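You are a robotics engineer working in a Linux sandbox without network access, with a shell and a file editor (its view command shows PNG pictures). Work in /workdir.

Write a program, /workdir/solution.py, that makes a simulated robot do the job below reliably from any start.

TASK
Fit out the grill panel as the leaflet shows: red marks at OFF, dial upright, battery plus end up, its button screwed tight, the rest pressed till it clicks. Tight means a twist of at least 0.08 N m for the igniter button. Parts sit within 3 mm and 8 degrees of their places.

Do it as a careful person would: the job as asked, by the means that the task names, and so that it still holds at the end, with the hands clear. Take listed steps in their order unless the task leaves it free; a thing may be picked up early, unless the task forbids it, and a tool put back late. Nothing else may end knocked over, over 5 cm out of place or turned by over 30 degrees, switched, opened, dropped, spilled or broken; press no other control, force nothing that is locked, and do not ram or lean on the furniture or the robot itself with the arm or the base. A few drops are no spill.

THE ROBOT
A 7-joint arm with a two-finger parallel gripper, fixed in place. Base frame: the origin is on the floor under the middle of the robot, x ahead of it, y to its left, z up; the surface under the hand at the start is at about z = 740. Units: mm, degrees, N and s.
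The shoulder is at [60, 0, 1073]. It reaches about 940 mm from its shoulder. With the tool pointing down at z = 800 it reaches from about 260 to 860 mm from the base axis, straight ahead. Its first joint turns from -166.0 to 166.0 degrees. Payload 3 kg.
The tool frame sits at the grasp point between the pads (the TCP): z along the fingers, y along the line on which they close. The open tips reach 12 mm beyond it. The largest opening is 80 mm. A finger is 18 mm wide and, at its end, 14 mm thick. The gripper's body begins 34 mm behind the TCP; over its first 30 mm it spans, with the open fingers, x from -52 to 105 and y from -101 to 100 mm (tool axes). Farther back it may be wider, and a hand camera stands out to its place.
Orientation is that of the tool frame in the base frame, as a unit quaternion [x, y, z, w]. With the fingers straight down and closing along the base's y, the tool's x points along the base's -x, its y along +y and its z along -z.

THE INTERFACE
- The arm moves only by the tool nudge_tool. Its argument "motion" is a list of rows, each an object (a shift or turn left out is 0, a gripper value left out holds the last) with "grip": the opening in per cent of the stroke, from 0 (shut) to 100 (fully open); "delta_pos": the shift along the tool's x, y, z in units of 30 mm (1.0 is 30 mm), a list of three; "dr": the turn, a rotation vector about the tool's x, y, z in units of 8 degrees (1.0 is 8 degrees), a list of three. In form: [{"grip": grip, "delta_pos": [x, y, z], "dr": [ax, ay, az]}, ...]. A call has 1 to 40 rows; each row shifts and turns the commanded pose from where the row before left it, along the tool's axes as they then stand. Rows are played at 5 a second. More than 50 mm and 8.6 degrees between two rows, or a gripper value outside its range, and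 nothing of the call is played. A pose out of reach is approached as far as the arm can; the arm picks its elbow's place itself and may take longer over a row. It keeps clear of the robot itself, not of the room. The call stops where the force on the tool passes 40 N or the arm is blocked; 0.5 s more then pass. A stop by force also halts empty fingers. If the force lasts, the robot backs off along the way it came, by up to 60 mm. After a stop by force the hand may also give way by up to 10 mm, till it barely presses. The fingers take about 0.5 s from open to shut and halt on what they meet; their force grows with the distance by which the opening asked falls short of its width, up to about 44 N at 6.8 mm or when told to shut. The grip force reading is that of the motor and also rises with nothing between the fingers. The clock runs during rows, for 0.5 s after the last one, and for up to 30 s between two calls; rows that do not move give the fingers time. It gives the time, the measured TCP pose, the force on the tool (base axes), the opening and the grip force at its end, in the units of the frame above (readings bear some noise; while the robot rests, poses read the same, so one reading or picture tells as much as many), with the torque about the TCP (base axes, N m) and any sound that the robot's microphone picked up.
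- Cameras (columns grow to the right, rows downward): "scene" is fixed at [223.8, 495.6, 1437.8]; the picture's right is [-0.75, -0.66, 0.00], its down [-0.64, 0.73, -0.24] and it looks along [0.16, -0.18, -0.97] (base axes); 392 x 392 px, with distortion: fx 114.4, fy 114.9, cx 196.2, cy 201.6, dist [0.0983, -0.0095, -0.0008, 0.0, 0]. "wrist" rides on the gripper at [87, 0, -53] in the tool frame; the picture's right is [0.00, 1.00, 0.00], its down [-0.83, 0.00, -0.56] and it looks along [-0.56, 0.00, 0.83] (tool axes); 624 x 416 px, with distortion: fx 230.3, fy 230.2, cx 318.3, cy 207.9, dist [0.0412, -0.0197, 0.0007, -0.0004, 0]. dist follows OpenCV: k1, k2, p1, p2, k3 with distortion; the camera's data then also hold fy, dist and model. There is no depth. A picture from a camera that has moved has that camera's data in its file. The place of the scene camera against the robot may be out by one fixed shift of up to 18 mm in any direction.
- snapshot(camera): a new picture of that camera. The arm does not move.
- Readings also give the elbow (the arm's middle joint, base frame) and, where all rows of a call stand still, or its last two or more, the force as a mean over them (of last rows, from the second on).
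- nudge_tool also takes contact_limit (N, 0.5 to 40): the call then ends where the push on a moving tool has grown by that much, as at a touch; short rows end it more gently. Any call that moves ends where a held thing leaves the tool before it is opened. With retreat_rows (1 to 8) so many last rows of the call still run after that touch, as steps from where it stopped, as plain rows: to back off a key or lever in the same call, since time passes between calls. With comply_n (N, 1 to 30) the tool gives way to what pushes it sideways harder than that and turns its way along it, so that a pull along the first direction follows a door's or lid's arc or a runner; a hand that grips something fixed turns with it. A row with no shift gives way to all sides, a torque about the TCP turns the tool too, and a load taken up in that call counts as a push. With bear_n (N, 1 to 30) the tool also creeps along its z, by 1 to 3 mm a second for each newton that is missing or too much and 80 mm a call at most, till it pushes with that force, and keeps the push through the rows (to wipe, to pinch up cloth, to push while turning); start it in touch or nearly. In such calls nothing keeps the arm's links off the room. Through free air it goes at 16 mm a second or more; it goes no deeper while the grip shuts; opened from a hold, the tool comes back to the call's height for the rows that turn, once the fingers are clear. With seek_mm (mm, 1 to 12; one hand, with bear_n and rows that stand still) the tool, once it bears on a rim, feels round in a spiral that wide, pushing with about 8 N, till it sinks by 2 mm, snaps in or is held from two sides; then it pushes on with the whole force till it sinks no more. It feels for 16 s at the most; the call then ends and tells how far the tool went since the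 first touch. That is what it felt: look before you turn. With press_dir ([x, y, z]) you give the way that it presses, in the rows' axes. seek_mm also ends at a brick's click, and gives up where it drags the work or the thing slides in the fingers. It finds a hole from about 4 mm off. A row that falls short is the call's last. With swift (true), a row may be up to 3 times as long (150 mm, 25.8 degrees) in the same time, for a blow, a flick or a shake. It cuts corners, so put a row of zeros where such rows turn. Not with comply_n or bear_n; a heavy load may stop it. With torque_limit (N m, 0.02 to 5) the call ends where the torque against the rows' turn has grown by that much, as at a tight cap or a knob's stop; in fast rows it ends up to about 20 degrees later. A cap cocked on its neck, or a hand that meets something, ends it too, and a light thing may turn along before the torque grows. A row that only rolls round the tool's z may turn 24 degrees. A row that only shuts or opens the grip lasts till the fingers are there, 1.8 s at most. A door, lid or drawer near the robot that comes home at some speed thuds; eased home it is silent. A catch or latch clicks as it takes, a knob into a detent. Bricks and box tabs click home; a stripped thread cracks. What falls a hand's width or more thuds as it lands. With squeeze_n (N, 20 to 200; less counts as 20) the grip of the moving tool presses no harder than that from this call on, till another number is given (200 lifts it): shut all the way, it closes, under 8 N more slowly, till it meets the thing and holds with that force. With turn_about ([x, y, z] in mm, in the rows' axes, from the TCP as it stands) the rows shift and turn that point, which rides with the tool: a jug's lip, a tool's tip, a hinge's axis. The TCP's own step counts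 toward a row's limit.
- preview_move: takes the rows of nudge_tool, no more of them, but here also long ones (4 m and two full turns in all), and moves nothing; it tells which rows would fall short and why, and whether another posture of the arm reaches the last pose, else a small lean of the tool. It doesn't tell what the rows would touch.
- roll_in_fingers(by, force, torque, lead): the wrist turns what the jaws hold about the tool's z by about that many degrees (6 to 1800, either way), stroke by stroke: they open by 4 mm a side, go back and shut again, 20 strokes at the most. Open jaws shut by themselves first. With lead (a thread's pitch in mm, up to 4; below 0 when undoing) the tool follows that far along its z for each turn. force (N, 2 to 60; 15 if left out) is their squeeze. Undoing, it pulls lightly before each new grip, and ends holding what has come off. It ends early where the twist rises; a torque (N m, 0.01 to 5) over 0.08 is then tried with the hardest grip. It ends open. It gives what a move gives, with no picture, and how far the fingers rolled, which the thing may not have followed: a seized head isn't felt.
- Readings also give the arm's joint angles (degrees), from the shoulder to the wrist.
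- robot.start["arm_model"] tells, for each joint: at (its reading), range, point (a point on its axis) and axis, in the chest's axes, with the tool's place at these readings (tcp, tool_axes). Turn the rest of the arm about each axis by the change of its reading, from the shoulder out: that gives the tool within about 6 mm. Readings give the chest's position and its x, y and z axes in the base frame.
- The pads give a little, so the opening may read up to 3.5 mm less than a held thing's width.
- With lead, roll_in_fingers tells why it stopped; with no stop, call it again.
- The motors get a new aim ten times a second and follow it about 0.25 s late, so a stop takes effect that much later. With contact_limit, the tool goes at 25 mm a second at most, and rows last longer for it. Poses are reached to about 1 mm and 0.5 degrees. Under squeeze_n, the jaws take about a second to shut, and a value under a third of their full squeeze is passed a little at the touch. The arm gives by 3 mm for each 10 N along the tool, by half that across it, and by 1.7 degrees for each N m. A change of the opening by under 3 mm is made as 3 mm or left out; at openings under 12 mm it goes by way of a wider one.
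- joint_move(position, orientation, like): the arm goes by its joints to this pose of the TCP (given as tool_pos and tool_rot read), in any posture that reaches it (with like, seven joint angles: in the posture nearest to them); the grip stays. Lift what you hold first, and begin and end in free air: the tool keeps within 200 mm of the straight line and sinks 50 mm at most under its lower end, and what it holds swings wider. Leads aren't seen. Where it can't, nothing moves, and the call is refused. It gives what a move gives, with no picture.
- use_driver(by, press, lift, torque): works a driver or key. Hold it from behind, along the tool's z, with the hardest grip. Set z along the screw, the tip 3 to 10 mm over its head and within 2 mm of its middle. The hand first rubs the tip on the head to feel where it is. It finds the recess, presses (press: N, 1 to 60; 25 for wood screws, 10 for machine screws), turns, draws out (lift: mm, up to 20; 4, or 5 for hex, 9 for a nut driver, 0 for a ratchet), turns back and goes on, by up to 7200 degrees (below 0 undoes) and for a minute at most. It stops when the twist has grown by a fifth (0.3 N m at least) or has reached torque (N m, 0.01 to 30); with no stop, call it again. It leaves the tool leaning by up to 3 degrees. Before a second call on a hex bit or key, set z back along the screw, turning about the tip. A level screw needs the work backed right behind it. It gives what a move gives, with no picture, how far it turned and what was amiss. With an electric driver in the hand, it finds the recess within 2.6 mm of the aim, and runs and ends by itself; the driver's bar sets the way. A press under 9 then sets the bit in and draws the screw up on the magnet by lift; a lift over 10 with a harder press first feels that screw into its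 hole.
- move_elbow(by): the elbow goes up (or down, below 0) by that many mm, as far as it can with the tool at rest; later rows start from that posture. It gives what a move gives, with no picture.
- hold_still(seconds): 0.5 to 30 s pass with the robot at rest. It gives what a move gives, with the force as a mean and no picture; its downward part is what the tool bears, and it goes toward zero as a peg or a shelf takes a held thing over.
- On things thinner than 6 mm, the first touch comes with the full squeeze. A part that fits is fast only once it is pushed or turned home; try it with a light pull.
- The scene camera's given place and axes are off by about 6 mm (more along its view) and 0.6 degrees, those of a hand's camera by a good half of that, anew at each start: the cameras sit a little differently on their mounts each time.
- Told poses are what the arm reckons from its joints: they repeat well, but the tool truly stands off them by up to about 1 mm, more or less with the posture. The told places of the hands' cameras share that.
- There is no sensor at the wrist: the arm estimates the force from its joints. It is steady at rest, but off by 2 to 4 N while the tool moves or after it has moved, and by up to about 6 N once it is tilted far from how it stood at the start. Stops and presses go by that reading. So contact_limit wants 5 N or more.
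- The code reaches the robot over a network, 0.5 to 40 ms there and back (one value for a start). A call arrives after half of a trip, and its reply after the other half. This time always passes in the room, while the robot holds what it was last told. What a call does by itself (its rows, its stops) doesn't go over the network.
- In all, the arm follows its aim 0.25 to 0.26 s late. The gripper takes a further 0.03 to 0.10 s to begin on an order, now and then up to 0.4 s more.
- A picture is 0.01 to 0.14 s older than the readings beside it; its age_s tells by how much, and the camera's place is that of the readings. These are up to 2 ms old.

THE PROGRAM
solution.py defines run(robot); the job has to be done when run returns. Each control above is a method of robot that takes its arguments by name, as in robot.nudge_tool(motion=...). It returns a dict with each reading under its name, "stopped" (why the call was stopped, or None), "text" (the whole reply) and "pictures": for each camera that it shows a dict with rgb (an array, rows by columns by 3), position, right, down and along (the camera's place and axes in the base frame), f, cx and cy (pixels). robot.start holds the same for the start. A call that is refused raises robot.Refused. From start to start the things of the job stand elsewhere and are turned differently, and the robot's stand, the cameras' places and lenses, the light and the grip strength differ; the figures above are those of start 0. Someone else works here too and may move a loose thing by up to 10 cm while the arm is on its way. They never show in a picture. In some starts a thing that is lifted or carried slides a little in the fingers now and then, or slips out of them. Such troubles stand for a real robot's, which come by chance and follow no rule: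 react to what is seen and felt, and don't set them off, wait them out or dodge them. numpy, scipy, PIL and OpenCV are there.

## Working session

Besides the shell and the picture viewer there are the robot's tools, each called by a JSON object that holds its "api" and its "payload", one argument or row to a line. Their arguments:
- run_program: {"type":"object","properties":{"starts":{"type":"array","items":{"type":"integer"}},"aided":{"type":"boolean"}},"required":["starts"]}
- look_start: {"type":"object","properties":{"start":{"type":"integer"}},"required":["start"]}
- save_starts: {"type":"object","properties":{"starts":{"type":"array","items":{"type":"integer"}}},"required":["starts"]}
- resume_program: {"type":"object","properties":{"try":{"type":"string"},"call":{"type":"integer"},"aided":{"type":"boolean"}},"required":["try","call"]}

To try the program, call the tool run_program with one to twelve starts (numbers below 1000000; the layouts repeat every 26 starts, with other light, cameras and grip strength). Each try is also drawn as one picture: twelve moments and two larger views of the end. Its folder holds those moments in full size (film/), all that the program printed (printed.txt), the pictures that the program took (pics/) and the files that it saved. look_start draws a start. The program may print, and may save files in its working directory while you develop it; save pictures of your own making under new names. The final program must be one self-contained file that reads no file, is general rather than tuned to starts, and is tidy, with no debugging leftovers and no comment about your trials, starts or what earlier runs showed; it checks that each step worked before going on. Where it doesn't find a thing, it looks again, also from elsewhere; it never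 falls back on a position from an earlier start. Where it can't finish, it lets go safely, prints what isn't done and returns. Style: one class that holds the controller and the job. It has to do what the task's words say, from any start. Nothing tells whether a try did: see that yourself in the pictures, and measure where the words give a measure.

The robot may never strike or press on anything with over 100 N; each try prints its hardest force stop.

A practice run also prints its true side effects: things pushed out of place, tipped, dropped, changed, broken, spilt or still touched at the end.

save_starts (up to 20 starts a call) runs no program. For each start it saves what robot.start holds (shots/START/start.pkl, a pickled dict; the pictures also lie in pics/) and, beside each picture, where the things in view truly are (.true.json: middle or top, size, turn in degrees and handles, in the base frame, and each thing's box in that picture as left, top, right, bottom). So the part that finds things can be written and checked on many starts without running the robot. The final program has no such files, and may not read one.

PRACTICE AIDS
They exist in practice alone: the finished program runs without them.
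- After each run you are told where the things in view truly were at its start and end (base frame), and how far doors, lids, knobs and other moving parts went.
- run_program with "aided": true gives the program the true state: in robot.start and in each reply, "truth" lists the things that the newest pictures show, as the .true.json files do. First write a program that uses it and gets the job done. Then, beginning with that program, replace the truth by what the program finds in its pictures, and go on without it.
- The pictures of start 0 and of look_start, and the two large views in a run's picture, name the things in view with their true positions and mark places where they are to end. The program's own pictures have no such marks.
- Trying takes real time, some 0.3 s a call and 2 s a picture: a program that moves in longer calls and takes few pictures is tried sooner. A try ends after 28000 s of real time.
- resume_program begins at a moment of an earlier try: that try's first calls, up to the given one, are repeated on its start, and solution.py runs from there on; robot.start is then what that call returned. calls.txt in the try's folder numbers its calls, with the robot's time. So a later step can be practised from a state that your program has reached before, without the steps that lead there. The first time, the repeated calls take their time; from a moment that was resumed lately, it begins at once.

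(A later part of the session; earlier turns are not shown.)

```bash
cd /workdir && cat src/d_panel.py src/e_parts.py
```

```text
    # ------------------------------------------------------------- colours

    def plan_view(self, view, image, frame, xs, ys):
        """The image as seen from above, on the plane of frame, and where it shows that plane."""
        grid = np.stack(np.broadcast_arrays(xs[None, :], ys[:, None], 0.0), -1)
        local = apply(inv(self.camera(view)) @ frame, grid)
        at = self.project(view, local)
        size = np.array(view.rgb.shape[1::-1])
        seen = (np.all((at > 0) & (at < size - 1), -1) & (local[..., 2] > 0.45 * np.linalg.norm(local, axis=-1)))
        return self.sample(image, at), seen

    @staticmethod
    def tones(rgb):
        """Log ratios of red to green and of green to blue, and log brightness."""
        log = np.log(rgb + 6.0)
        return np.stack([log[..., 0] - log[..., 1], log[..., 1] - log[..., 2], np.log(rgb.mean(-1) + 6.0)], -1)

    def table_tone(self, view):
        """The tones of the table in this picture: the commonest brown."""
        tones = self.tones(cv2.blur(view.rgb, (3, 3))[::3, ::3].reshape(-1, 3))
        brown = tones[(np.abs(tones[:, 0] - 0.3) < 0.2) & (np.abs(tones[:, 1] - 0.25) < 0.17) & (tones[:, 2] > 3.6)]
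        if len(brown) < 300:
            return np.array([0.28, 0.25, 4.7])
        middle = np.median(brown, 0)
        for _ in range(4):
            near = np.argsort(np.abs(brown - middle)[:, :2].sum(1))[:len(brown) // 2]
            middle = np.median(brown[near], 0)
        return middle

    def usual_colour(self, view, colour):
        return np.array(COLOURS[colour], float)

    # ----------------------------------------------------------- the panel

    def spot_panel(self, view):
        """The likeliest pose of the panel: a pale oblong with table all round it."""
        tones = self.tones(view.rgb) - self.table_tone(view)
        cool = np.clip((-0.22 - tones[..., 0] - tones[..., 1]) / 0.08, -1, 1)
        maps = np.dstack([np.where(tones[..., 2] > -0.8, cool, -1), -cool]).astype(np.float32)
        maps[self.render(view, self.fingers(view)) > 0] = 0
        cell, best = 5.0, (-1.0, None)
        xs, ys = np.arange(-600, 600, cell), np.arange(200, 950, cell)
        inner, outer = (tuple(int(s / cell) // 2 * 2 + 1 for s in np.array(PANEL_SIZE[:2]) + more) for more in (0, 50))
        for bearing in np.arange(-180, 180, 2.5):
            frame = shift(*self.shoulder[:2], self.table_z + PANEL_SIZE[2]) @ turn(z=bearing)
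            plan, seen = self.plan_view(view, maps, frame, xs, ys)
            inside, around = (cv2.boxFilter(plan * seen[..., None], -1, size, normalize=False,
                                            borderType=cv2.BORDER_CONSTANT) for size in (inner, outer))
            score = (inside[..., 0] / np.prod(inner) + (around - inside)[..., 1] / (np.prod(outer) - np.prod(inner))) / 2
            score[:, np.abs(xs) > 400] = -1
            row, column = np.unravel_index(np.argmax(score), score.shape)
            if score[row, column] > best[0]:
                best = (float(score[row, column]), frame @ shift(xs[column], ys[row], 0))
        return best

    def calibrate(self, views, reaches):
        """Fit the panel's place and the seat of the wrist camera to pictures from several sides."""
        spread = np.array([4, 4, 6, 0.5, 0.5, 0.5, 30, 30, 1, 5])
        for reach in reaches:
            panel = self.panel
            matched = [(view, None, self.find_edges(view, (PANEL, panel), [], self.fingers(view), reach))
                       for view in views]
            if len(views) > 2:
                matched += [(view, body[1], self.find_edges(view, body, [], [], reach))
                            for view in views for body in self.fingers(view)]
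            weight = np.concatenate([edges.weight for _, _, edges in matched])
            start = np.r_[self.mount_error[:3, 3], turn_of(self.mount_error),
                          0, 0, panel[2, 3] - self.table_z - PANEL_SIZE[2], 0]

            def poses(x):
                return twist(x[:6]), panel @ shift(x[6], x[7], x[8] - start[8]) @ turn(z=x[9])

            def misfits(x):
                error, pose = poses(x)
                return np.concatenate([self.misfit(view, edges, inv(view.told @ error) @ (pose if at is None else at))
                                       for view, at, edges in matched])

            found = least_squares(lambda x: np.r_[self.robust(misfits(x), weight, reach / 3) / 4, x / spread],
                                  start, x_scale=spread, max_nfev=15).x
            self.mount_error, self.panel = poses(found)
        trust = sum(edges.trust.sum() for _, _, edges in matched)
        return (weight * (np.abs(misfits(found)) < 1.0)).sum() / max(trust, 100)

    def look_on_panel(self, point, distance, choices):
        """Look at a point of the panel's frame; bearings count from the way to its back."""
        back = heading(self.panel[:3, 1])
        return self.look_at(apply(self.panel, point), distance, [(back + b, steep) for b, steep in choices])

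    def find_panel(self):
        """Find the panel from a safe height, then measure it and the camera's seat from near by."""
        _, hint = self.spot_panel(self.make_view(self.robot.start["pictures"]["scene"], False))
        for bearing in (np.clip(heading(hint[:3, 3] - self.shoulder), -55, 55), 0, 45, -45, 80, -80):
            self.panel, self.furniture, self.mount_error = None, [], np.eye(4)
            try:
                self.travel(shift(*self.shoulder[:2], self.table_z + 320) @ turn(z=bearing) @ shift(420, 0, 0) @ downward(0, 4))
            except Failure:
                continue
            views = [self.look()]
            score, self.panel = self.spot_panel(views[0])
            if score < 0.45 or self.calibrate(views, (6, 4, 2)) < 0.3:
                continue
            self.furniture = self.rough_furniture()
            for point, distance, choices in CALIBRATION_LOOKS:
                view = self.look_on_panel(point, distance, choices)
                if view is not None:
                    views.append(view)
                    share = self.calibrate(views, (10, 5, 2.5))
            if len(views) > 3 and share > 0.5:
                self.calibrate(views, (2, 1.5))
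                self.table_z = self.table[2, 3]
                self.furniture = ([block(self.table @ pose, *ranges) for pose, *ranges in FURNITURE]
                                  + [block(self.panel, (-225, 225), (-60, 60), (-PANEL_SIZE[2], 0))]
                                  + [block(self.panel, (x - 4, x + 4), (-4, 4), (0, STEM_HEIGHT), True) for x in VALVES])
                return views
        raise Failure("the panel was not found")

    def rough_furniture(self):
        """Room for all that may stand round the panel, till it has been measured."""
        table = self.panel @ shift(0, 0, -PANEL_SIZE[2])
        return [block(table, (-900, 900), (-400, 500), (0, 85)),
                block(table @ shift(0, 145, 0) @ turn(x=54), (-235, 235), (0, 345), (-200, 10)),
                block(table, (-900, 900), (370, 500), (0, 330))]

    # ------------------------------------------------------ the loose parts

    @property
    def table(self):
        return self.panel @ shift(0, 0, -PANEL_SIZE[2])

    def ground(self, view):
        """Masks of the pixels that would show the bare table and the bare face of the panel."""
        height, width = view.rgb.shape[:2]
        grid = np.stack(np.meshgrid(np.arange(0, width, 3) + 1, np.arange(0, height, 3) + 1), -1)
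        eye = apply(inv(self.table), self.camera(view)[:3, 3])
        spots = apply(inv(self.table), self.on_plane(view, grid, self.table[2, 3]))
        low, high = np.array(WORK_AREA).T
        inside = np.all((spots[:, :2] > low) & (spots[:, :2] < high), 1)
        for pose, *ranges in FURNITURE:
            start = apply(inv(pose), eye)
            cuts = (np.array(ranges).T[:, None] - start) / (apply(inv(pose), spots) - start + 1e-9)
            inside &= cuts.min(0).max(1).clip(0) > cuts.max(0).min(1).clip(max=1)
        inside = np.kron(inside.reshape(grid.shape[:2]), np.ones((3, 3), bool))[:height, :width]
        colours = self.render(view, [(PANEL, self.panel)] + self.fingers(view))
        colours[self.render(view, [(SHAPES[thing.kind], thing.pose) for thing in self.fitted]) > 0] = FLANK
        colours[int(self.pixels(view, apply(view.tool, PALM_EDGE))[1]):] = FINGER
        shrink = np.ones((5, 5), np.uint8)
        return [cv2.erode(mask.astype(np.uint8), shrink) > 0 for mask in (inside & (colours == 0), colours == STEEL)]

    def against_table(self, view, on_table):
        """Warmth, greenness and brightness, less those of the table near by, in sun or shade."""
        tones = self.tones(cv2.GaussianBlur(view.rgb, (0, 0), 0.6)) - self.table_tone(view)
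        tones = np.dstack([tones[..., 0] + tones[..., 1], tones[..., 1] - tones[..., 0], tones[..., 2]]).astype(np.float32)
        small = cv2.blur(tones, (3, 3))[1::4, 1::4]
        brown = on_table[1::4, 1::4] & (np.abs(small[..., 0] + 0.02) < 0.3) & (np.abs(small[..., 1]) < 0.11)
        gain = np.float32([250, 250, 70])
        coded = np.clip(small * gain + 128, 0, 255).astype(np.uint8)
        coded[~brown] = 255 * (np.indices(brown.shape).sum(0) % 2)[~brown][:, None]
        size = int(np.clip(8000 / (self.camera(view)[2, 3] - self.table[2, 3]), 15, 51)) | 1
        local = (cv2.medianBlur(coded, size) - np.float32(128)) / gain
        local *= np.clip(cv2.blur(brown.astype(np.float32), (size, size)) * 10 - 1, 0, 1)[..., None]
        return tones - cv2.resize(local, tones.shape[1::-1])

    def weigh(self, view):
        """For each pixel and colour, the log odds of that colour against the bare ground."""
        on_table, on_panel = self.ground(view)
        tones = self.against_table(view, on_table)

        def density(mixture):
            return 0.01 + sum(share / np.prod(spread) / 15.7
                              * np.exp(-0.5 * (((tones - np.float32(mean)) / np.float32(spread)) ** 2).sum(-1))
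                              for share, mean, spread in mixture)

        chance = {colour: density(mixture) for colour, mixture in TONES.items()}
        bare = np.where(on_panel, chance[STEEL] + 0.2 * chance[METAL] + 0.5 * density(MIRRORED_SKY),
                        chance[TABLE] + 0.3 * chance[WOOD])
        view.odds = np.zeros(tones.shape[:2] + (16,), np.float32)
        for colour in set(TONES) - {TABLE}:
            view.odds[..., colour] = np.clip(np.log(chance[colour] / (chance[TABLE] if colour == WOOD else bare)), -3, 3)
        view.odds[on_panel, WOOD] = 0
        view.odds[on_panel, METAL] = 0
        view.open, view.on_panel = on_table | on_panel, on_panel
        view.odds[~view.open] = 0

    def window(self, view, point, radius, taken):
        """The odds round a point, coarsened to about a pixel for 1.5 mm; None if it is hardly seen."""
        at = self.pixels(view, point + np.vstack([np.zeros(3), np.eye(3)]))
        steps = at[1:] - at[0]
        camera = inv(self.camera(view))
        size = np.array(view.rgb.shape[1::-1])
        if apply(camera, point)[2] < 50 or np.any(at[0] < 4) or np.any(at[0] > size - 5):
            return None
        density = np.linalg.svd(steps)[1][0]
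        coarse = max(1, int(density * 1.5 + 0.3))
        half = int(radius * density / coarse) + 1
        origin = np.rint(at[0]).astype(int) - half * coarse
        span = (2 * half + 1) * coarse
        low, high = np.maximum(origin, 0), np.minimum(origin + span, size)
        source = np.s_[low[1]:high[1], low[0]:high[0]]
        odds = np.zeros((span, span, 16), np.float32)
        part = odds[low[1] - origin[1]:high[1] - origin[1], low[0] - origin[0]:high[0] - origin[0]]
        part[...] = np.where(taken[source][..., None], np.minimum(view.odds[source], 0) * 0.3, view.odds[source])
        part[..., 15] = view.open[source]
        if point[2] < self.panel[2, 3]:
            part[view.on_panel[source]] = 0
        odds = odds.reshape(2 * half + 1, coarse, 2 * half + 1, coarse, 16).mean((1, 3))
        seen = odds[half * 2 // 3:half * 4 // 3, half * 2 // 3:half * 4 // 3, 15].mean()
        return Record(view=view, camera=camera, odds=odds, origin=origin, scale=1 / coarse, half=half,
                      steps=steps / coarse, worth=seen * min(density, 1.2)) if seen > 0.15 else None

    def shape_of(self, kind, pose):
        """What shows of a loose thing."""
        in_block = kind == "battery" and pose[2, 2] > 0.9 and abs(pose[2, 3] - self.table_z - BATTERY_FOOT) < 10
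        return BATTERY_IN_BLOCK if in_block else SHAPES[kind]

    def stencil(self, window, kind, pose):
        canvas = np.zeros(window.odds.shape[:2], np.uint8)
        self.draw(window.view, canvas, self.shape_of(kind, pose), window.camera @ pose, window.origin, window.scale)
        if pose[2, 2] < -0.9:
            canvas[canvas == METAL] = STEEL
        return canvas

    def evidence(self, windows, kind, pose):
        """The log odds that the thing is there, and over how many open pixels they are summed."""
        total = area = 0.0
        for window in windows:
            canvas = self.stencil(window, kind, pose)
            rows, columns = np.nonzero(canvas)
            total += window.odds[rows, columns, canvas[rows, columns]].sum()
            area += window.odds[rows, columns, 15].sum()
        return total, area

    def best_shift(self, windows, kind, pose, shifts):
        """The best of these level shifts of a pose, and its log odds."""
        total = np.zeros(len(shifts), np.float32)
        for window in windows:
            canvas = self.stencil(window, kind, pose)
            x, y, width, height = cv2.boundingRect(canvas)
            if width == 0:
                continue
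            patch = canvas[y:y + height, x:x + width]
            scores = sum(cv2.matchTemplate(window.planes[colour], (patch == colour).astype(np.float32), cv2.TM_CCORR)
                         for colour in np.flatnonzero(np.bincount(patch.ravel())[1:]) + 1)
            total += self.sample(scores, (shifts @ window.steps[:2] + [x, y])[None])[0]
        best = int(np.argmax(total))
        return float(total[best]), shift(*shifts[best], 0) @ pose

    def polish(self, windows, thing):
        """Climb to the best place, turn and spin of a resting thing."""
        moves = [lambda by, pose: shift(by, 0, 0) @ pose, lambda by, pose: shift(0, by, 0) @ pose,
                 lambda by, pose: self.turned_about_middle(thing.kind, pose, 4 * by)]
        if thing.rolls:
            moves.append(lambda by, pose: pose @ turn(z=8 * by))
        thing.score, thing.area = self.evidence(windows, thing.kind, thing.pose)
        for step in (2.0, 2.0, 1.0, 1.0, 0.5):
            for move in moves:
                for by in (step, -step):
                    pose = move(by, thing.pose)
                    score, area = self.evidence(windows, thing.kind, pose)
                    if score > thing.score:
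                        thing.score, thing.area, thing.pose = score, area, pose
                        break
        return thing

    @staticmethod
    def turned_about_middle(kind, pose, by):
        middle = apply(pose, [0, 0, HEIGHTS[kind] / 2])
        return shift(middle) @ turn(z=by) @ shift(-middle) @ pose

    def identify(self, views, taken, spot, kinds):
        """The thing and pose that best explain the pictures near a spot on the table or the panel."""
        radius, play = (125, 30) if kinds == ["block"] else (62, 24)
        windows = [self.window(view, spot + [0, 0, 18], radius, mask) for view, mask in zip(views, taken)]
        windows = sorted(filter(None, windows), key=lambda window: -window.worth)[:3]
        if not windows:
            return None
        for window in windows:
            window.planes = np.ascontiguousarray(window.odds.transpose(2, 0, 1))
        shifts = np.stack(np.meshgrid(*[np.arange(-play, play + 1, 1.5)] * 2), -1).reshape(-1, 2)
        guesses = []
        for kind in kinds:
            for tilt, spins, period in RESTS[kind]:
                lifts = (0, BATTERY_FOOT) if (kind, tilt) == ("battery", 0) else (0,)
                rests = [shift(0, 0, lift) @ resting(kind, tilt, spin) for spin in spins for lift in lifts]
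                step = 10 if kind == "block" else 30 if len(spins) > 1 else 20
                tries = [self.best_shift(windows[:2], kind, shift(spot) @ turn(z=yaw) @ rest, shifts)
                         for yaw in np.arange(0, period, step) for rest in rests]
                for score, pose in sorted(tries, key=lambda t: -t[0])[:2]:
                    guesses.append(Record(kind=kind, pose=pose, tilt=tilt, rolls=len(spins) > 1, score=score))
        best = sorted(guesses, key=self.merit)[-7:]
        return max((self.polish(windows, guess) for guess in best), key=self.merit)

    @staticmethod
    def merit(guess):
        """Ways of lying that are seldom met need clearly better evidence."""
        return guess.score * (1.0 if guess.tilt in (0, 54, 81, 83) else 0.94)

    def claim(self, view, thing):
        """The pixels that a thing explains."""
        mask = (self.render(view, [(SHAPES[thing.kind], thing.pose)]) > 0).astype(np.uint8)
        mask = cv2.dilate(mask, np.ones((3, 3), np.uint8)) > 0
        if thing.kind == "block":
            mask &= view.odds[..., [BLUE, WHITE, RED, BLACK]].max(-1) < 0.3
        return mask

    def clues(self, view, taken, colours):
        """Spots where the picture shows something that is not explained yet, with their areas."""
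        mask = ((view.odds[..., colours].max(-1) > 1.2) & ~taken).astype(np.uint8)
        mask = cv2.morphologyEx(cv2.morphologyEx(mask, cv2.MORPH_CLOSE, np.ones((3, 3))), cv2.MORPH_OPEN, np.ones((3, 3)))
        count, labels, stats, _ = cv2.connectedComponentsWithStats(mask)
        depth = cv2.distanceTransform(cv2.copyMakeBorder(mask, 1, 1, 1, 1, cv2.BORDER_CONSTANT), cv2.DIST_L2, 3)[1:-1, 1:-1]
        found = []
        for label in range(1, count):
            rows, columns = np.nonzero(labels == label)
            inner = depth[rows, columns] > 0.6 * depth[rows, columns].max()
            rows, columns = rows[inner], columns[inner]
            k = np.argmin((rows - rows.mean()) ** 2 + (columns - columns.mean()) ** 2)
            level = (self.panel if view.on_panel[rows[k], columns[k]] else self.table)[2, 3]
            spot, *beside = self.on_plane(view, [columns[k], rows[k]] + np.eye(3, 2, -1), level + 20)
            area = np.linalg.norm(np.cross(*(beside - spot)))
            if area < 14 and stats[label, cv2.CC_STAT_AREA] * area > 110 and depth[rows[k], columns[k]] ** 2 * area > 12:
                found.append((stats[label, cv2.CC_STAT_AREA] * np.sqrt(area), np.r_[spot[:2], level]))
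        return found

    def explain(self, views, centre=None, radius=np.inf):
        """Add to the known things those that these pictures show besides; on the panel, only what was dropped."""
        for view in views:
            if view.odds is None:
                self.weigh(view)
        taken = [np.any([np.zeros_like(view.open)] + [self.claim(view, thing) for thing in self.things], 0)
                 for view in views]
        added = []
        for kinds, colours in ((["block"], [WOOD]), (list(SHAPES)[:-1], [BLACK, RIBS, RED, BLUE, WHITE])):
            tried = []
            for _ in range(24):
                clues = [clue for view, mask in zip(views, taken) for clue in self.clues(view, mask, colours)
                         if all(np.linalg.norm(clue[1] - spot) > 12 for spot in tried)
                         and (centre is None or np.linalg.norm((clue[1] - centre)[:2]) < radius)]
                if not clues or kinds == ["block"] and (len(tried) > 2 or self.known("block")):
                    break
                tried.append(max(clues, key=lambda clue: clue[0])[1])
                likely = [kind for kind in kinds if tried[-1][2] < self.panel[2, 3] or kind in self.strays and self.missing(kind) > 0]
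                thing = self.identify(views, taken, tried[-1], likely) if likely else None
                if thing is not None and np.linalg.norm((middle_of(thing) - tried[-1])[:2]) > 15:
                    again = self.identify(views, taken, np.r_[middle_of(thing)[:2], tried[-1][2]], likely)
                    thing = max(filter(None, (thing, again)), key=self.merit)
                if thing is not None and self.is_credible(thing):
                    self.things.append(thing)
                    added.append(thing)
                    taken = [mask | self.claim(view, thing) for view, mask in zip(views, taken)]
        return added

    def is_credible(self, thing):
        """Whether the evidence is good, and the thing would not stand inside another."""
        others = [b for other in self.things if {other.kind, thing.kind} != {"block", "battery"}
                  for b in blocks_of(other.kind, other.pose)]
        others.append(block(self.panel, (-225, 225), (-60, 60), (-PANEL_SIZE[2], 0)))
        foot = block(shift(*middle_of(thing)[:2], self.table_z + 12), (-1, 1), (-1, 1), (-1, 1))
        return (thing.score > (600 if thing.kind == "block" else 60) and thing.score > 0.6 * thing.area
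                and clearances(blocks_of(thing.kind, thing.pose), others).min() > -5
                and clearances([foot], self.furniture[:len(FURNITURE)]).min() > 0)

    def known(self, kind):
        return sorted((thing for thing in self.things if thing.kind == kind), key=lambda thing: -thing.score)

    def survey(self, looks):
        """Look over the whole table from above and note where everything lies."""
        self.open_to(0)
        views = [self.look_on_panel((*spot, -PANEL_SIZE[2]), distance, choices) for spot, distance, choices in looks]
        views = [view for view in views if view is not None]
        self.forget_moved(views)
        self.explain(views)

    def views_of(self, spot, nearest):
        """Pictures of a spot from two sides, from as near as there is room."""
        outward = heading(spot - self.shoulder)
        views = []
        for distance in (nearest, nearest, nearest + 60, nearest + 60, nearest + 130):
            fresh = [(outward + bearing, steepness) for bearing, steepness in CLOSE_LOOKS if all(
                angle((downward(outward + bearing, 56 - steepness) @ MOUNT)[:3, 2], view.told[:3, 2]) > 27 for view in views)]
            view = self.look_at(spot, distance, fresh) if len(views) < 2 else None
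            if view is not None:
                views.append(view)
        return views

    def inspect(self, spot):
        """Look at a spot, and work out afresh what lies there; gives those things."""
        views = self.views_of(spot, 190)
        if not views:
            return []
        near = [thing for thing in self.things if np.linalg.norm((middle_of(thing) - spot)[:2]) < 65]
        self.things = [thing for thing in self.things if thing not in near]
        self.gone += near
        self.forget_moved(views)
        found = self.explain(views, spot, 190)
        for thing in found:
            self.refine(thing, views)
        return [thing for thing in found if np.linalg.norm((middle_of(thing) - spot)[:2]) < 65]

    def forget_moved(self, views):
        """Drop the things that these pictures should show but do not."""
        for view in views:
            if view.odds is None:
                self.weigh(view)
        for thing in list(self.things):
            windows = [self.window(view, middle_of(thing), 85 if thing.kind == "block" else 42, np.zeros_like(view.open))
                       for view in views]
            score, area = self.evidence([window for window in windows if window is not None], thing.kind, thing.pose)
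            if area > 60 and score < 0.3 * area:
                self.things.remove(thing)
                self.gone.insert(0, thing)

    def refine(self, thing, views):
        """Fit a resting thing's edges closely; gives the share of them that was found."""
        start, middle = thing.pose, middle_of(thing)
        spread = np.array([3, 3, 0.4, 0.7, 0.7, 6, 12 if thing.rolls else 0.01])
        if not thing.tilt % 180:
            spread[3:5] = 0.2

        def pose_of(x):
            return shift(middle) @ twist(x[:6]) @ shift(-middle) @ start @ turn(z=x[6])

        seen = self.fit_edges(views, self.shape_of(thing.kind, start), pose_of, spread, reaches=(4, 2.5, 1.5))
        thing.pose = seen.pose
        return seen.share

    def leads(self, kind):
        """Things that are, were or may be of this kind, the likeliest first."""
        def awkwardness(thing):
            on_panel = self.level_under(middle_of(thing)) > self.table_z + 1
            return abs(np.linalg.norm((middle_of(thing) - self.shoulder)[:2]) - 520) + 3 * thing.tilt - 2000 * on_panel

        wanted = COUNTS[kind] - sum(part.kind == kind for part in self.fitted)
        return (sorted(self.known(kind)[:wanted], key=awkwardness) + [thing for thing in self.gone if thing.kind == kind][:3]
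                + sorted((thing for thing in self.things if self.missing(thing.kind) < 0), key=lambda thing: -thing.tilt))

    def find(self, kind):
        """A loose thing of this kind, just measured from near by."""
        tried = []
        for looks in SURVEYS[::-1] + (None,):
            for _ in range(10):
                spots = [middle_of(thing) for thing in self.leads(kind)]
                spots = [spot for spot in spots if all(np.linalg.norm((spot - other)[:2]) > 20 for other in tried)]
                if not spots:
                    break
                tried.append(np.r_[spots[0][:2], min(spots[0][2], self.level_under(spots[0]) + 40)])
                found = [thing for thing in self.inspect(tried[-1]) if thing.kind == kind]
                if found:
                    return min(found, key=lambda thing: np.linalg.norm(middle_of(thing) - tried[-1]))
            if looks:
                self.survey(looks)
                tried = []
        return None
```

```bash
cd /workdir && cat src/f_grasp.py
```

```text
    # ------------------------------------------------------ planning grasps

    @staticmethod
    def grasp(centre, back, closing, approach, width, span, cost=0.0):
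        """A hold on a part, in its frame: the pads close on centre, with the TCP so far back from it.

        They meet the part at this width, and have to pass its span on their way there.
        """
        pose = shift(centre - back * approach)
        pose[:3, :3] = np.c_[np.cross(closing, approach), closing, approach]
        return Record(pose=pose, centre=centre, width=width, span=span, cost=cost)

    @staticmethod
    def closings(widths):
        """Level lines along which the fingers can close on an upright part, with its widths."""
        step = 15 if len(widths) == 1 else 90
        return [(np.r_[polar(1, a), 0], widths[a // 90 % len(widths)]) for a in range(0, 360, step)]

    def grasps_from_above(self, thing):
        grip = GRIPS[thing.kind]
        return [self.grasp(UP * height, 0, closing, -UP, width, span_of(thing.kind, closing), (height - grip.above[0]) / 4)
                for closing, width in self.closings(grip.above_widths) for height in grip.above]

    @staticmethod
    def leaning(thing, closing, lean):
        """The way in for fingers that close along this line and lean about it, in the thing's frame."""
        up = thing.pose[2, :3]
        return turn(*closing * lean)[:3, :3] @ -unit(up - closing * (up @ closing))

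    def leaning_grasps(self, thing, back=3, roll=0):
        """Grasps that close along a level line and lean about it; roll tips that line about the part's axis."""
        grip = thing.tilt == 180 and UPSIDE_DOWN_GRIPS.get(thing.kind) or GRIPS[thing.kind]
        if thing.tilt % 180:
            level = turn(z=roll)[:3, :3] @ unit(np.cross(UP, thing.pose[2, :3]))
            across = int(abs(level[1]) > abs(level[0])) % len(grip.side_widths)
            if len(grip.side_widths) > 1:
                level = np.eye(3)[across]
            closings, leans = [(level * sign, grip.side_widths[across]) for sign in (1, -1)], range(-57, 58, 3)
        else:
            closings, leans = self.closings(grip.side_widths), both_ways(4, 8, 12, 17, 22, 27, 32, 40, 47)
        return [self.grasp(UP * grip.side, back, closing, self.leaning(thing, closing, lean), width, span_of(thing.kind, closing))
                for closing, width in closings for lean in leans]

    def makeshift_grasps(self, thing):
        """Grasps that only serve to move a part that is hemmed in or far out.

        They take it with the very tips, aslant or end to end, and the thermometer by its stem or its faces.
        """
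        kind, up, height = thing.kind, thing.pose[2, :3], HEIGHTS[thing.kind]
        rolls = both_ways(12, 22) if thing.tilt % 180 and len(GRIPS[kind].side_widths) == 1 else (0,)
        backs = (8, 12) if kind in ("bezel", "battery") else (9, 15)
        grasps = [grasp for back in backs for roll in rolls for grasp in self.leaning_grasps(thing, back, roll)[::1 + 2 * (roll != 0)]
                  if angle((thing.pose @ grasp.pose)[:3, 2], -UP) < 35]
        leans = both_ways(6, 12, 20, 30, 40)
        if kind == "thermometer" and thing.tilt == 90:
            ways = [(closing, self.leaning(thing, closing, lean)) for closing in (UP, -UP) for lean in leans]
            grasps += [self.grasp(UP * 39.4 - 19 * way, 0, closing, way, 13.5, 13.5) for closing, way in ways]
        elif kind == "thermometer" and thing.tilt == 180:
            grasps += [self.grasp(UP * 24, 7, closing, self.leaning(thing, closing, lean), 8, 8)
                       for closing, _ in self.closings((8,)) for lean in leans]
        elif kind != "thermometer" and thing.tilt % 180:
            grasps += [self.grasp(UP * height / 2, back, closing, self.leaning(thing, closing, lean), height, span_of(kind, closing))
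                       for closing in (unit(UP - up * up[2]) * sign for sign in (1, -1)) for back in (3, *backs) for lean in leans]
        return grasps

    def level_under(self, point):
        x, y, _ = apply(inv(self.panel), point)
        return self.panel[2, 3] if abs(x) < PANEL_SIZE[0] / 2 and abs(y) < PANEL_SIZE[1] / 2 else self.table_z

    def raised(self, grasp, pose):
        """The grasp moved up so that the finger tips stay off what the part rests on."""
        tool = pose @ grasp.pose
        lowest = apply(tool, [[9, 0, 12], [-9, 0, 12]])[:, 2].min()
        lift = max(0.0, self.level_under(tool[:3, 3]) + 2.0 - lowest)
        return Record(**{**vars(grasp), "pose": shift(pose[2, :3] * lift) @ grasp.pose})

    def access(self, pose, grasp, obstacles):
        """Cost, opening and posture for taking or leaving a part at a pose; None if it cannot be done."""
        tool = pose @ grasp.pose

        def spare(opening):
            room = clearances(hand_blocks(tool, opening), obstacles) - HAND_MARGINS
            room[FINGER_BLOCKS, 0] += 8 * (room[FINGER_BLOCKS, 0] > 0)
            return room

        shut = spare(grasp.width).min()
        if shut < 0:
            return None
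        for play in (11, 7, 4):
            opening = min(80, grasp.span + 2 * play)
            wide = spare(opening)[FINGER_BLOCKS].min()
            if wide > (1.5 if play > 4 else 0):
                break
        else:
            return None
        if min(self.room(tool @ shift(0, 0, -STANDOFF * share), obstacles, opening) for share in (0.3, 0.6, 1)) < 3:
            return None
        joints = self.posture(tool)
        if joints is None or clearances(self.arm_blocks(joints), obstacles).min() < 8:
            return None
        if any(self.solve(near, joints) is None for near in (tool @ shift(0, 0, -STANDOFF), shift(0, 0, 35) @ tool)):
            return None
        cost = self.strain(joints) + (11 - play) / 10 + 2.5 / (min(shut, wide) + 2)
        cost += 2 * sum(distance < 10 and turned < 25 for distance, turned in (gap(tool, bad) for bad in self.mishaps))
        return Record(cost=cost, opening=opening, joints=joints, tool=tool)

    def plans(self, thing, grasps, goals, enough=6):
        """Ways to take the thing and bring it to one of goals(grasp), the best first."""
        obstacles, boxy = self.obstacles(without=thing), len(GRIPS[thing.kind].side_widths) > 1
        picks = []
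        for grasp in grasps:
            grasp = self.raised(grasp, thing.pose)
            options = goals(grasp)
            pick = self.access(thing.pose, grasp, obstacles) if options else None
            if pick is not None:
                leans = np.array([angle((pose @ grasp.pose)[:3, 2], -UP) for pose in (thing.pose, options[0].pose)])
                picks.append((grasp.cost + pick.cost + options[0].cost + ((leans / 50) ** 2).sum(), grasp, options))
        plans = []
        for cost, grasp, options in sorted(picks, key=lambda pick: pick[0]):
            found = len(plans)
            for goal in options:
                final = self.raised(grasp, goal.pose)
                x, _, z = apply(inv(final.pose), final.centre)
                if abs(x) > 7.5 or z > (16 if boxy else 10.5):
                    continue
                place = self.access(goal.pose, final, obstacles)
                pick = place and self.access(thing.pose, final, obstacles)
                if pick:
                    swing = np.abs(place.joints - pick.joints).max() / 250
                    plans.append(Record(cost=cost + place.cost + goal.cost - options[0].cost + swing,
                                        grasp=final, pick=pick, place=place, goal=goal))
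                if len(plans) > found + 5:
                    break
            enough -= len(plans) > found
            if not enough:
                break
        return sorted(plans, key=lambda plan: plan.cost)

    def room_at(self, spots, thing):
        """How far from these spots on the table the nearest other thing is."""
        return clearances([block(shift(spot), (-1, 1), (-1, 1), (2, 10)) for spot in spots],
                          self.obstacles(without=thing)[1:]).min(1)

    def free_spots(self, thing):
        """Places on the table with room all round, within easy reach."""
        grid = np.array([(x, y, 0) for x in range(-480, 481, 30) for y in range(-260, -119, 28)])
        spots = apply(self.table, grid)
        reach, room = np.linalg.norm((spots - self.shoulder)[:, :2], axis=1), self.room_at(spots, thing)
        merit = (np.minimum(room, 120) - 0.4 * np.maximum(np.abs(reach - 500) - 60, 0)
                 - 0.04 * np.linalg.norm(spots - middle_of(thing), axis=1) - 0.3 * np.maximum(-180 - grid[:, 1], 0))
        chosen = []
        for k in np.argsort(-merit):
            if room[k] > 45 and len(chosen) < 4 and all(np.linalg.norm(spots[k] - spot) > 70 for spot in chosen):
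                chosen.append(spots[k])
        return chosen

    def laid_down(self, thing, tilt, spots):
        """Goals for a grasp: the part turned about the line of the fingers to this tilt, on these spots.

        Where the hand would have to lean too far, the part is left a little short and settles by itself.
        """
        def turned(grasp):
            level = heading(grasp.pose[:3, 1])
            for short in range(0, most + 1, 4):
                spin, held = min(((spin, resting(thing.kind, tilt + short * np.sign(thing.tilt - tilt), spin))
                                  for spin in (90 - level, -90 - level)), key=lambda way: (way[1] @ grasp.pose)[2, 2])
                tool = held @ grasp.pose
                tool[2, 3] = self.table_z + max(tool[2, 3], 17)
                if clearances(hand_blocks(tool, 0)[:FINGER_BLOCKS.start], [self.layer(0)]).min() > 4 and tool[2, 2] < -0.5:
                    return held, resting(thing.kind, tilt, spin), (short / 7) ** 2
            return None

        def goals(grasp):
            way = (as_it_lies, as_it_lies, 0.0) if tilt == thing.tilt else turned(grasp)
            if way is None:
                return []
            held, settled, cost = way
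            facing = heading(np.cross((held @ grasp.pose)[:3, 1], UP))
            frames = [shift(spot) @ turn(z=heading(spot - self.shoulder) + by - facing)
                      for spot in spots for by in (0, 45, -45, 90, -90, 135, -135, 180)]
            return [Record(pose=frame @ held, settled=frame @ settled, tilt=tilt, cost=cost) for frame in frames]

        most = 4 if thing.kind == "battery" else 20 if thing.kind in ROCKER_HOLES and tilt else 12
        foot = apply(thing.pose, corners_of(thing.kind))[:, 2].min()
        as_it_lies = shift(*-middle_of(thing)[:2], -foot) @ thing.pose
        return goals

    def plan_fitting(self, thing, seats):
        """The best way to bring the thing straight to one of its seats, or None."""
        most = SEATS[thing.kind].lean
        plans = self.plans(thing, self.grasps_from_above(thing), lambda grasp: seats) if thing.tilt < 1 else []
        if most and not plans:
            grasps = [grasp for grasp in self.leaning_grasps(thing) if angle(grasp.pose[:3, 2], -UP) < most]
            plans = self.plans(thing, grasps, lambda grasp: seats)
        return plans[0] if plans else None

    def plan_staging(self, thing, seats, ahead=2):
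        """The best way to set the thing down so that it can be fitted from there, in a move or two."""
        spots, now = self.free_spots(thing), (thing.pose, thing.tilt)
        tilts = [tilt for tilt, _, _ in RESTS[thing.kind] if thing.tilt - 100 < tilt < thing.tilt - 10
                 and (thing.kind, tilt) != ("thermometer", 0) or tilt == thing.tilt and ahead == 2]
        if (thing.kind, thing.tilt) == ("thermometer", 0):
            tilts = [54]
        ways = [(tilt, self.leaning_grasps) for tilt in tilts] + [(thing.tilt, self.makeshift_grasps)] * (thing.tilt in tilts)
        righting = None
        for tilt, grasps in ways:
            tried = []
            for plan in self.plans(thing, grasps(thing), self.laid_down(thing, tilt, spots), enough=4):
                if len(tried) < 6 and all(gap(plan.goal.settled, pose)[1] > 30 for pose in tried):
                    tried.append(plan.goal.settled)
                    thing.pose, thing.tilt = plan.goal.settled, tilt
                    useful = tilt == 0 < now[1] or self.plan_fitting(thing, seats) or ahead and self.plan_staging(thing, seats, ahead - 1)
                    thing.pose, thing.tilt = now
                    if useful:
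                        return plan
                    righting = righting or (plan if tilt < thing.tilt else None)
        return righting if ahead == 2 else None

    # --------------------------------------------------- taking and leaving

    def confirm(self, thing, grasp):
        """A last look before the grasp, unless such a look has already misled at this spot."""
        before = middle_of(thing)
        if any(np.linalg.norm(before - spot) < 6 for spot in self.unclear):
            return
        view = self.look()
        self.forget_moved([view])
        self.explain([view], before, 110)
        if thing not in self.things or self.refine(thing, [view]) < 0.3 or np.linalg.norm(middle_of(thing) - before) > 3.5:
            self.unclear.append(before)
            raise Failure(f"the {thing.kind} is no longer where it was")
        if self.room(thing.pose @ grasp.pose, self.obstacles(without=thing)[1:]) < -1:
            self.unclear.append(before)
            raise Failure(f"something has come too near the {thing.kind}")

    def grip(self, thing, plan):
        """Close the fingers on the thing as planned."""
        self.open_to(plan.pick.opening)
        back = plan.pick.tool @ shift(0, 0, -STANDOFF)
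        self.travel(back, self.solve(back, plan.pick.joints))
        self.confirm(thing, plan.grasp)
        tool = thing.pose @ plan.grasp.pose
        reached = self.close_in(tool, -tool[:3, 2], (22, 8, 0), 10)
        pose = inv(self.tool) @ thing.pose
        if reached:
            self.open_to(0)
        widest = plan.grasp.span if thing.tilt % 180 else plan.grasp.width
        if not reached or not plan.grasp.width - 4.5 < self.width < widest + 2.5:
            self.mishaps.append(tool)
            self.open_to(plan.pick.opening)
            self.move(back, 10)
            raise Failure(f"the {thing.kind} was missed" if reached else f"the fingers met something by the {thing.kind}")
        self.things, self.fitted = ([other for other in group if other is not thing] for group in (self.things, self.fitted))
        self.held = Record(kind=thing.kind, pose=shift(0, -apply(pose, plan.grasp.centre)[1], 0) @ pose, width=self.width)

    def lift(self):
        self.move(shift(0, 0, 35) @ self.tool, 8)

    def holding_at(self, pose):
        """The tool's pose that has the held part at this pose."""
        return pose @ inv(self.held.pose)

    def carry(self, pose, joints):
        tool = self.holding_at(pose)
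        if not self.skim(tool):
            self.travel(tool, self.solve(tool, joints))

    def let_go(self, opening):
        """Open the fingers and draw them back."""
        self.held = None
        self.open_to(opening)
        self.glide(self.tool @ shift(0, 0, -STANDOFF), 5, contact_limit=12)

    def set_down(self, plan):
        """Put the held part on the table as planned."""
        goal = plan.goal
        self.carry(shift(0, 0, 35) @ goal.pose, plan.place.joints)
        self.close_in(self.holding_at(goal.pose), UP, (12, -6), 6)
        self.things.append(Record(kind=self.held.kind, pose=goal.settled, tilt=goal.tilt, rolls=False, score=0.0))
        self.let_go(plan.place.opening)

    def put_aside(self):
        """Leave the held part on a free spot of the table, the way it hangs in the fingers."""
        part, opening = Record(kind=self.held.kind, pose=self.tool @ self.held.pose), min(80, self.width + 24)
        at = self.tool[:3, 3]
        for by in (0, 45, -45, 90, -90, 135, -135, 180):
            for spot in self.free_spots(part):
                tool = shift(spot) @ turn(z=heading(spot - self.shoulder) - heading(at - self.shoulder) + by) @ shift(-at) @ self.tool
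                tool = shift(0, 0, -self.room(tool, [self.layer(0)], load=self.load())) @ tool
                above = shift(0, 0, 45) @ tool
                joints = self.posture(above) if self.room(tool, self.obstacles()[1:], opening) > 5 else None
                if joints is not None and self.solve(tool, joints) is not None:
                    self.carry(above @ self.held.pose, joints)
                    self.close_in(tool, UP, (-6,), 6)
                    self.dropped = Record(kind=part.kind, pose=self.tool @ self.held.pose, tilt=0, rolls=False, score=0.0)
                    self.things.append(self.dropped)
                    self.let_go(opening)
                    return
        raise Failure(f"there is no room to put the {part.kind} down")

    def plan_touch(self, thing, tops):
        """A pose and posture that put the shut finger tips on one of these points of a thing."""
        obstacles = self.obstacles(without=thing)
        tools = [shift(top + UP * abs(polar(8, lean)[1])) @ downward(bearing, lean) @ shift(0, 0, -TIP)
                 for top in tops for lean in both_ways(4, 8, 12, 18, 26, 36, 45, 54) for bearing in range(0, 360, 15)]
        for tool in sorted(tools, key=lambda tool: gap(tool, self.tool)[1] + 100 * angle(tool[:3, 2], -UP)
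                           + 100 * np.linalg.norm(apply(tool, [0, 0, TIP]) - tops[0])):
            joints = self.posture(shift(0, 0, -3) @ tool) if self.room(tool, obstacles, 0) > 3 else None
            if joints is not None and self.room(tool, obstacles, 0, joints) > 3:
                return Record(tool=tool, joints=joints)
        raise Failure(f"the {thing.kind} cannot be reached")

    def touch(self, plan):
        above = shift(0, 0, 35) @ plan.tool
        self.open_to(0)
        self.travel(above, self.solve(above, plan.joints))
        self.close_in(plan.tool, UP, (10, -8), 6)

    def plan_drag(self, thing):
        """Where to bear on a thing, and the step that slides it toward open room within easy reach."""
        corners = apply(thing.pose, corners_of(thing.kind))
        top = corners[corners[:, 2] > corners[:, 2].max() - 1.5].mean(0)
        inward = unit((self.shoulder - top) * [1, 1, 0])
        plan = self.plan_touch(thing, [top] + [top + 9 * inward] * (thing.kind in ("bezel", "knob") and thing.tilt != 90))
        obstacles, foot = self.obstacles(without=thing)[1:], np.r_[middle_of(thing)[:2], self.table_z]
        best = -np.inf
        for step in (np.r_[polar(length, bearing), 0] for length in (40, 75) for bearing in range(0, 360, 15)):
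            if any(not low < at < high for at, (low, high) in zip(apply(inv(self.table), foot + step), SAFE_AREA)):
                continue
            room = min(min(self.room(way @ plan.tool, obstacles, 0), clearances(blocks_of(thing.kind, way @ thing.pose), obstacles).min())
                       for way in (shift(step * share + UP) for share in (0.25, 0.5, 0.75, 1)))
            score = (10 * min(room, 0) + min(self.room_at([foot + step], thing)[0], 70)
                     - 0.5 * max(abs(np.linalg.norm((foot + step - self.shoulder)[:2]) - 520) - 150, 0)
                     - 60 * sum(np.linalg.norm(foot + step - spot) < 30 for spot in self.dragged_from))
            if score > best and room > -6 and self.solve(shift(step) @ plan.tool, plan.joints) is not None:
                best, plan.step = score, step
        if best == -np.inf or len(self.dragged_from) > 5:
            raise Failure(f"the {thing.kind} can be neither gripped nor slid free")
        self.dragged_from.append(foot)
        return plan

    def drag_free(self, thing):
        """Slide a thing that cannot be gripped to a better place, with the finger tips on top of it."""
        plan = self.plan_drag(thing)
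        self.touch(plan)
        self.bear(6)
        self.call("nudge_tool", motion=self.rows_between(self.tool, shift(plan.step) @ self.tool, 4), bear_n=6,
                  press_dir=(-self.tool[2, :3]).tolist())
        thing.pose = shift(plan.step) @ thing.pose
        self.lift()
```

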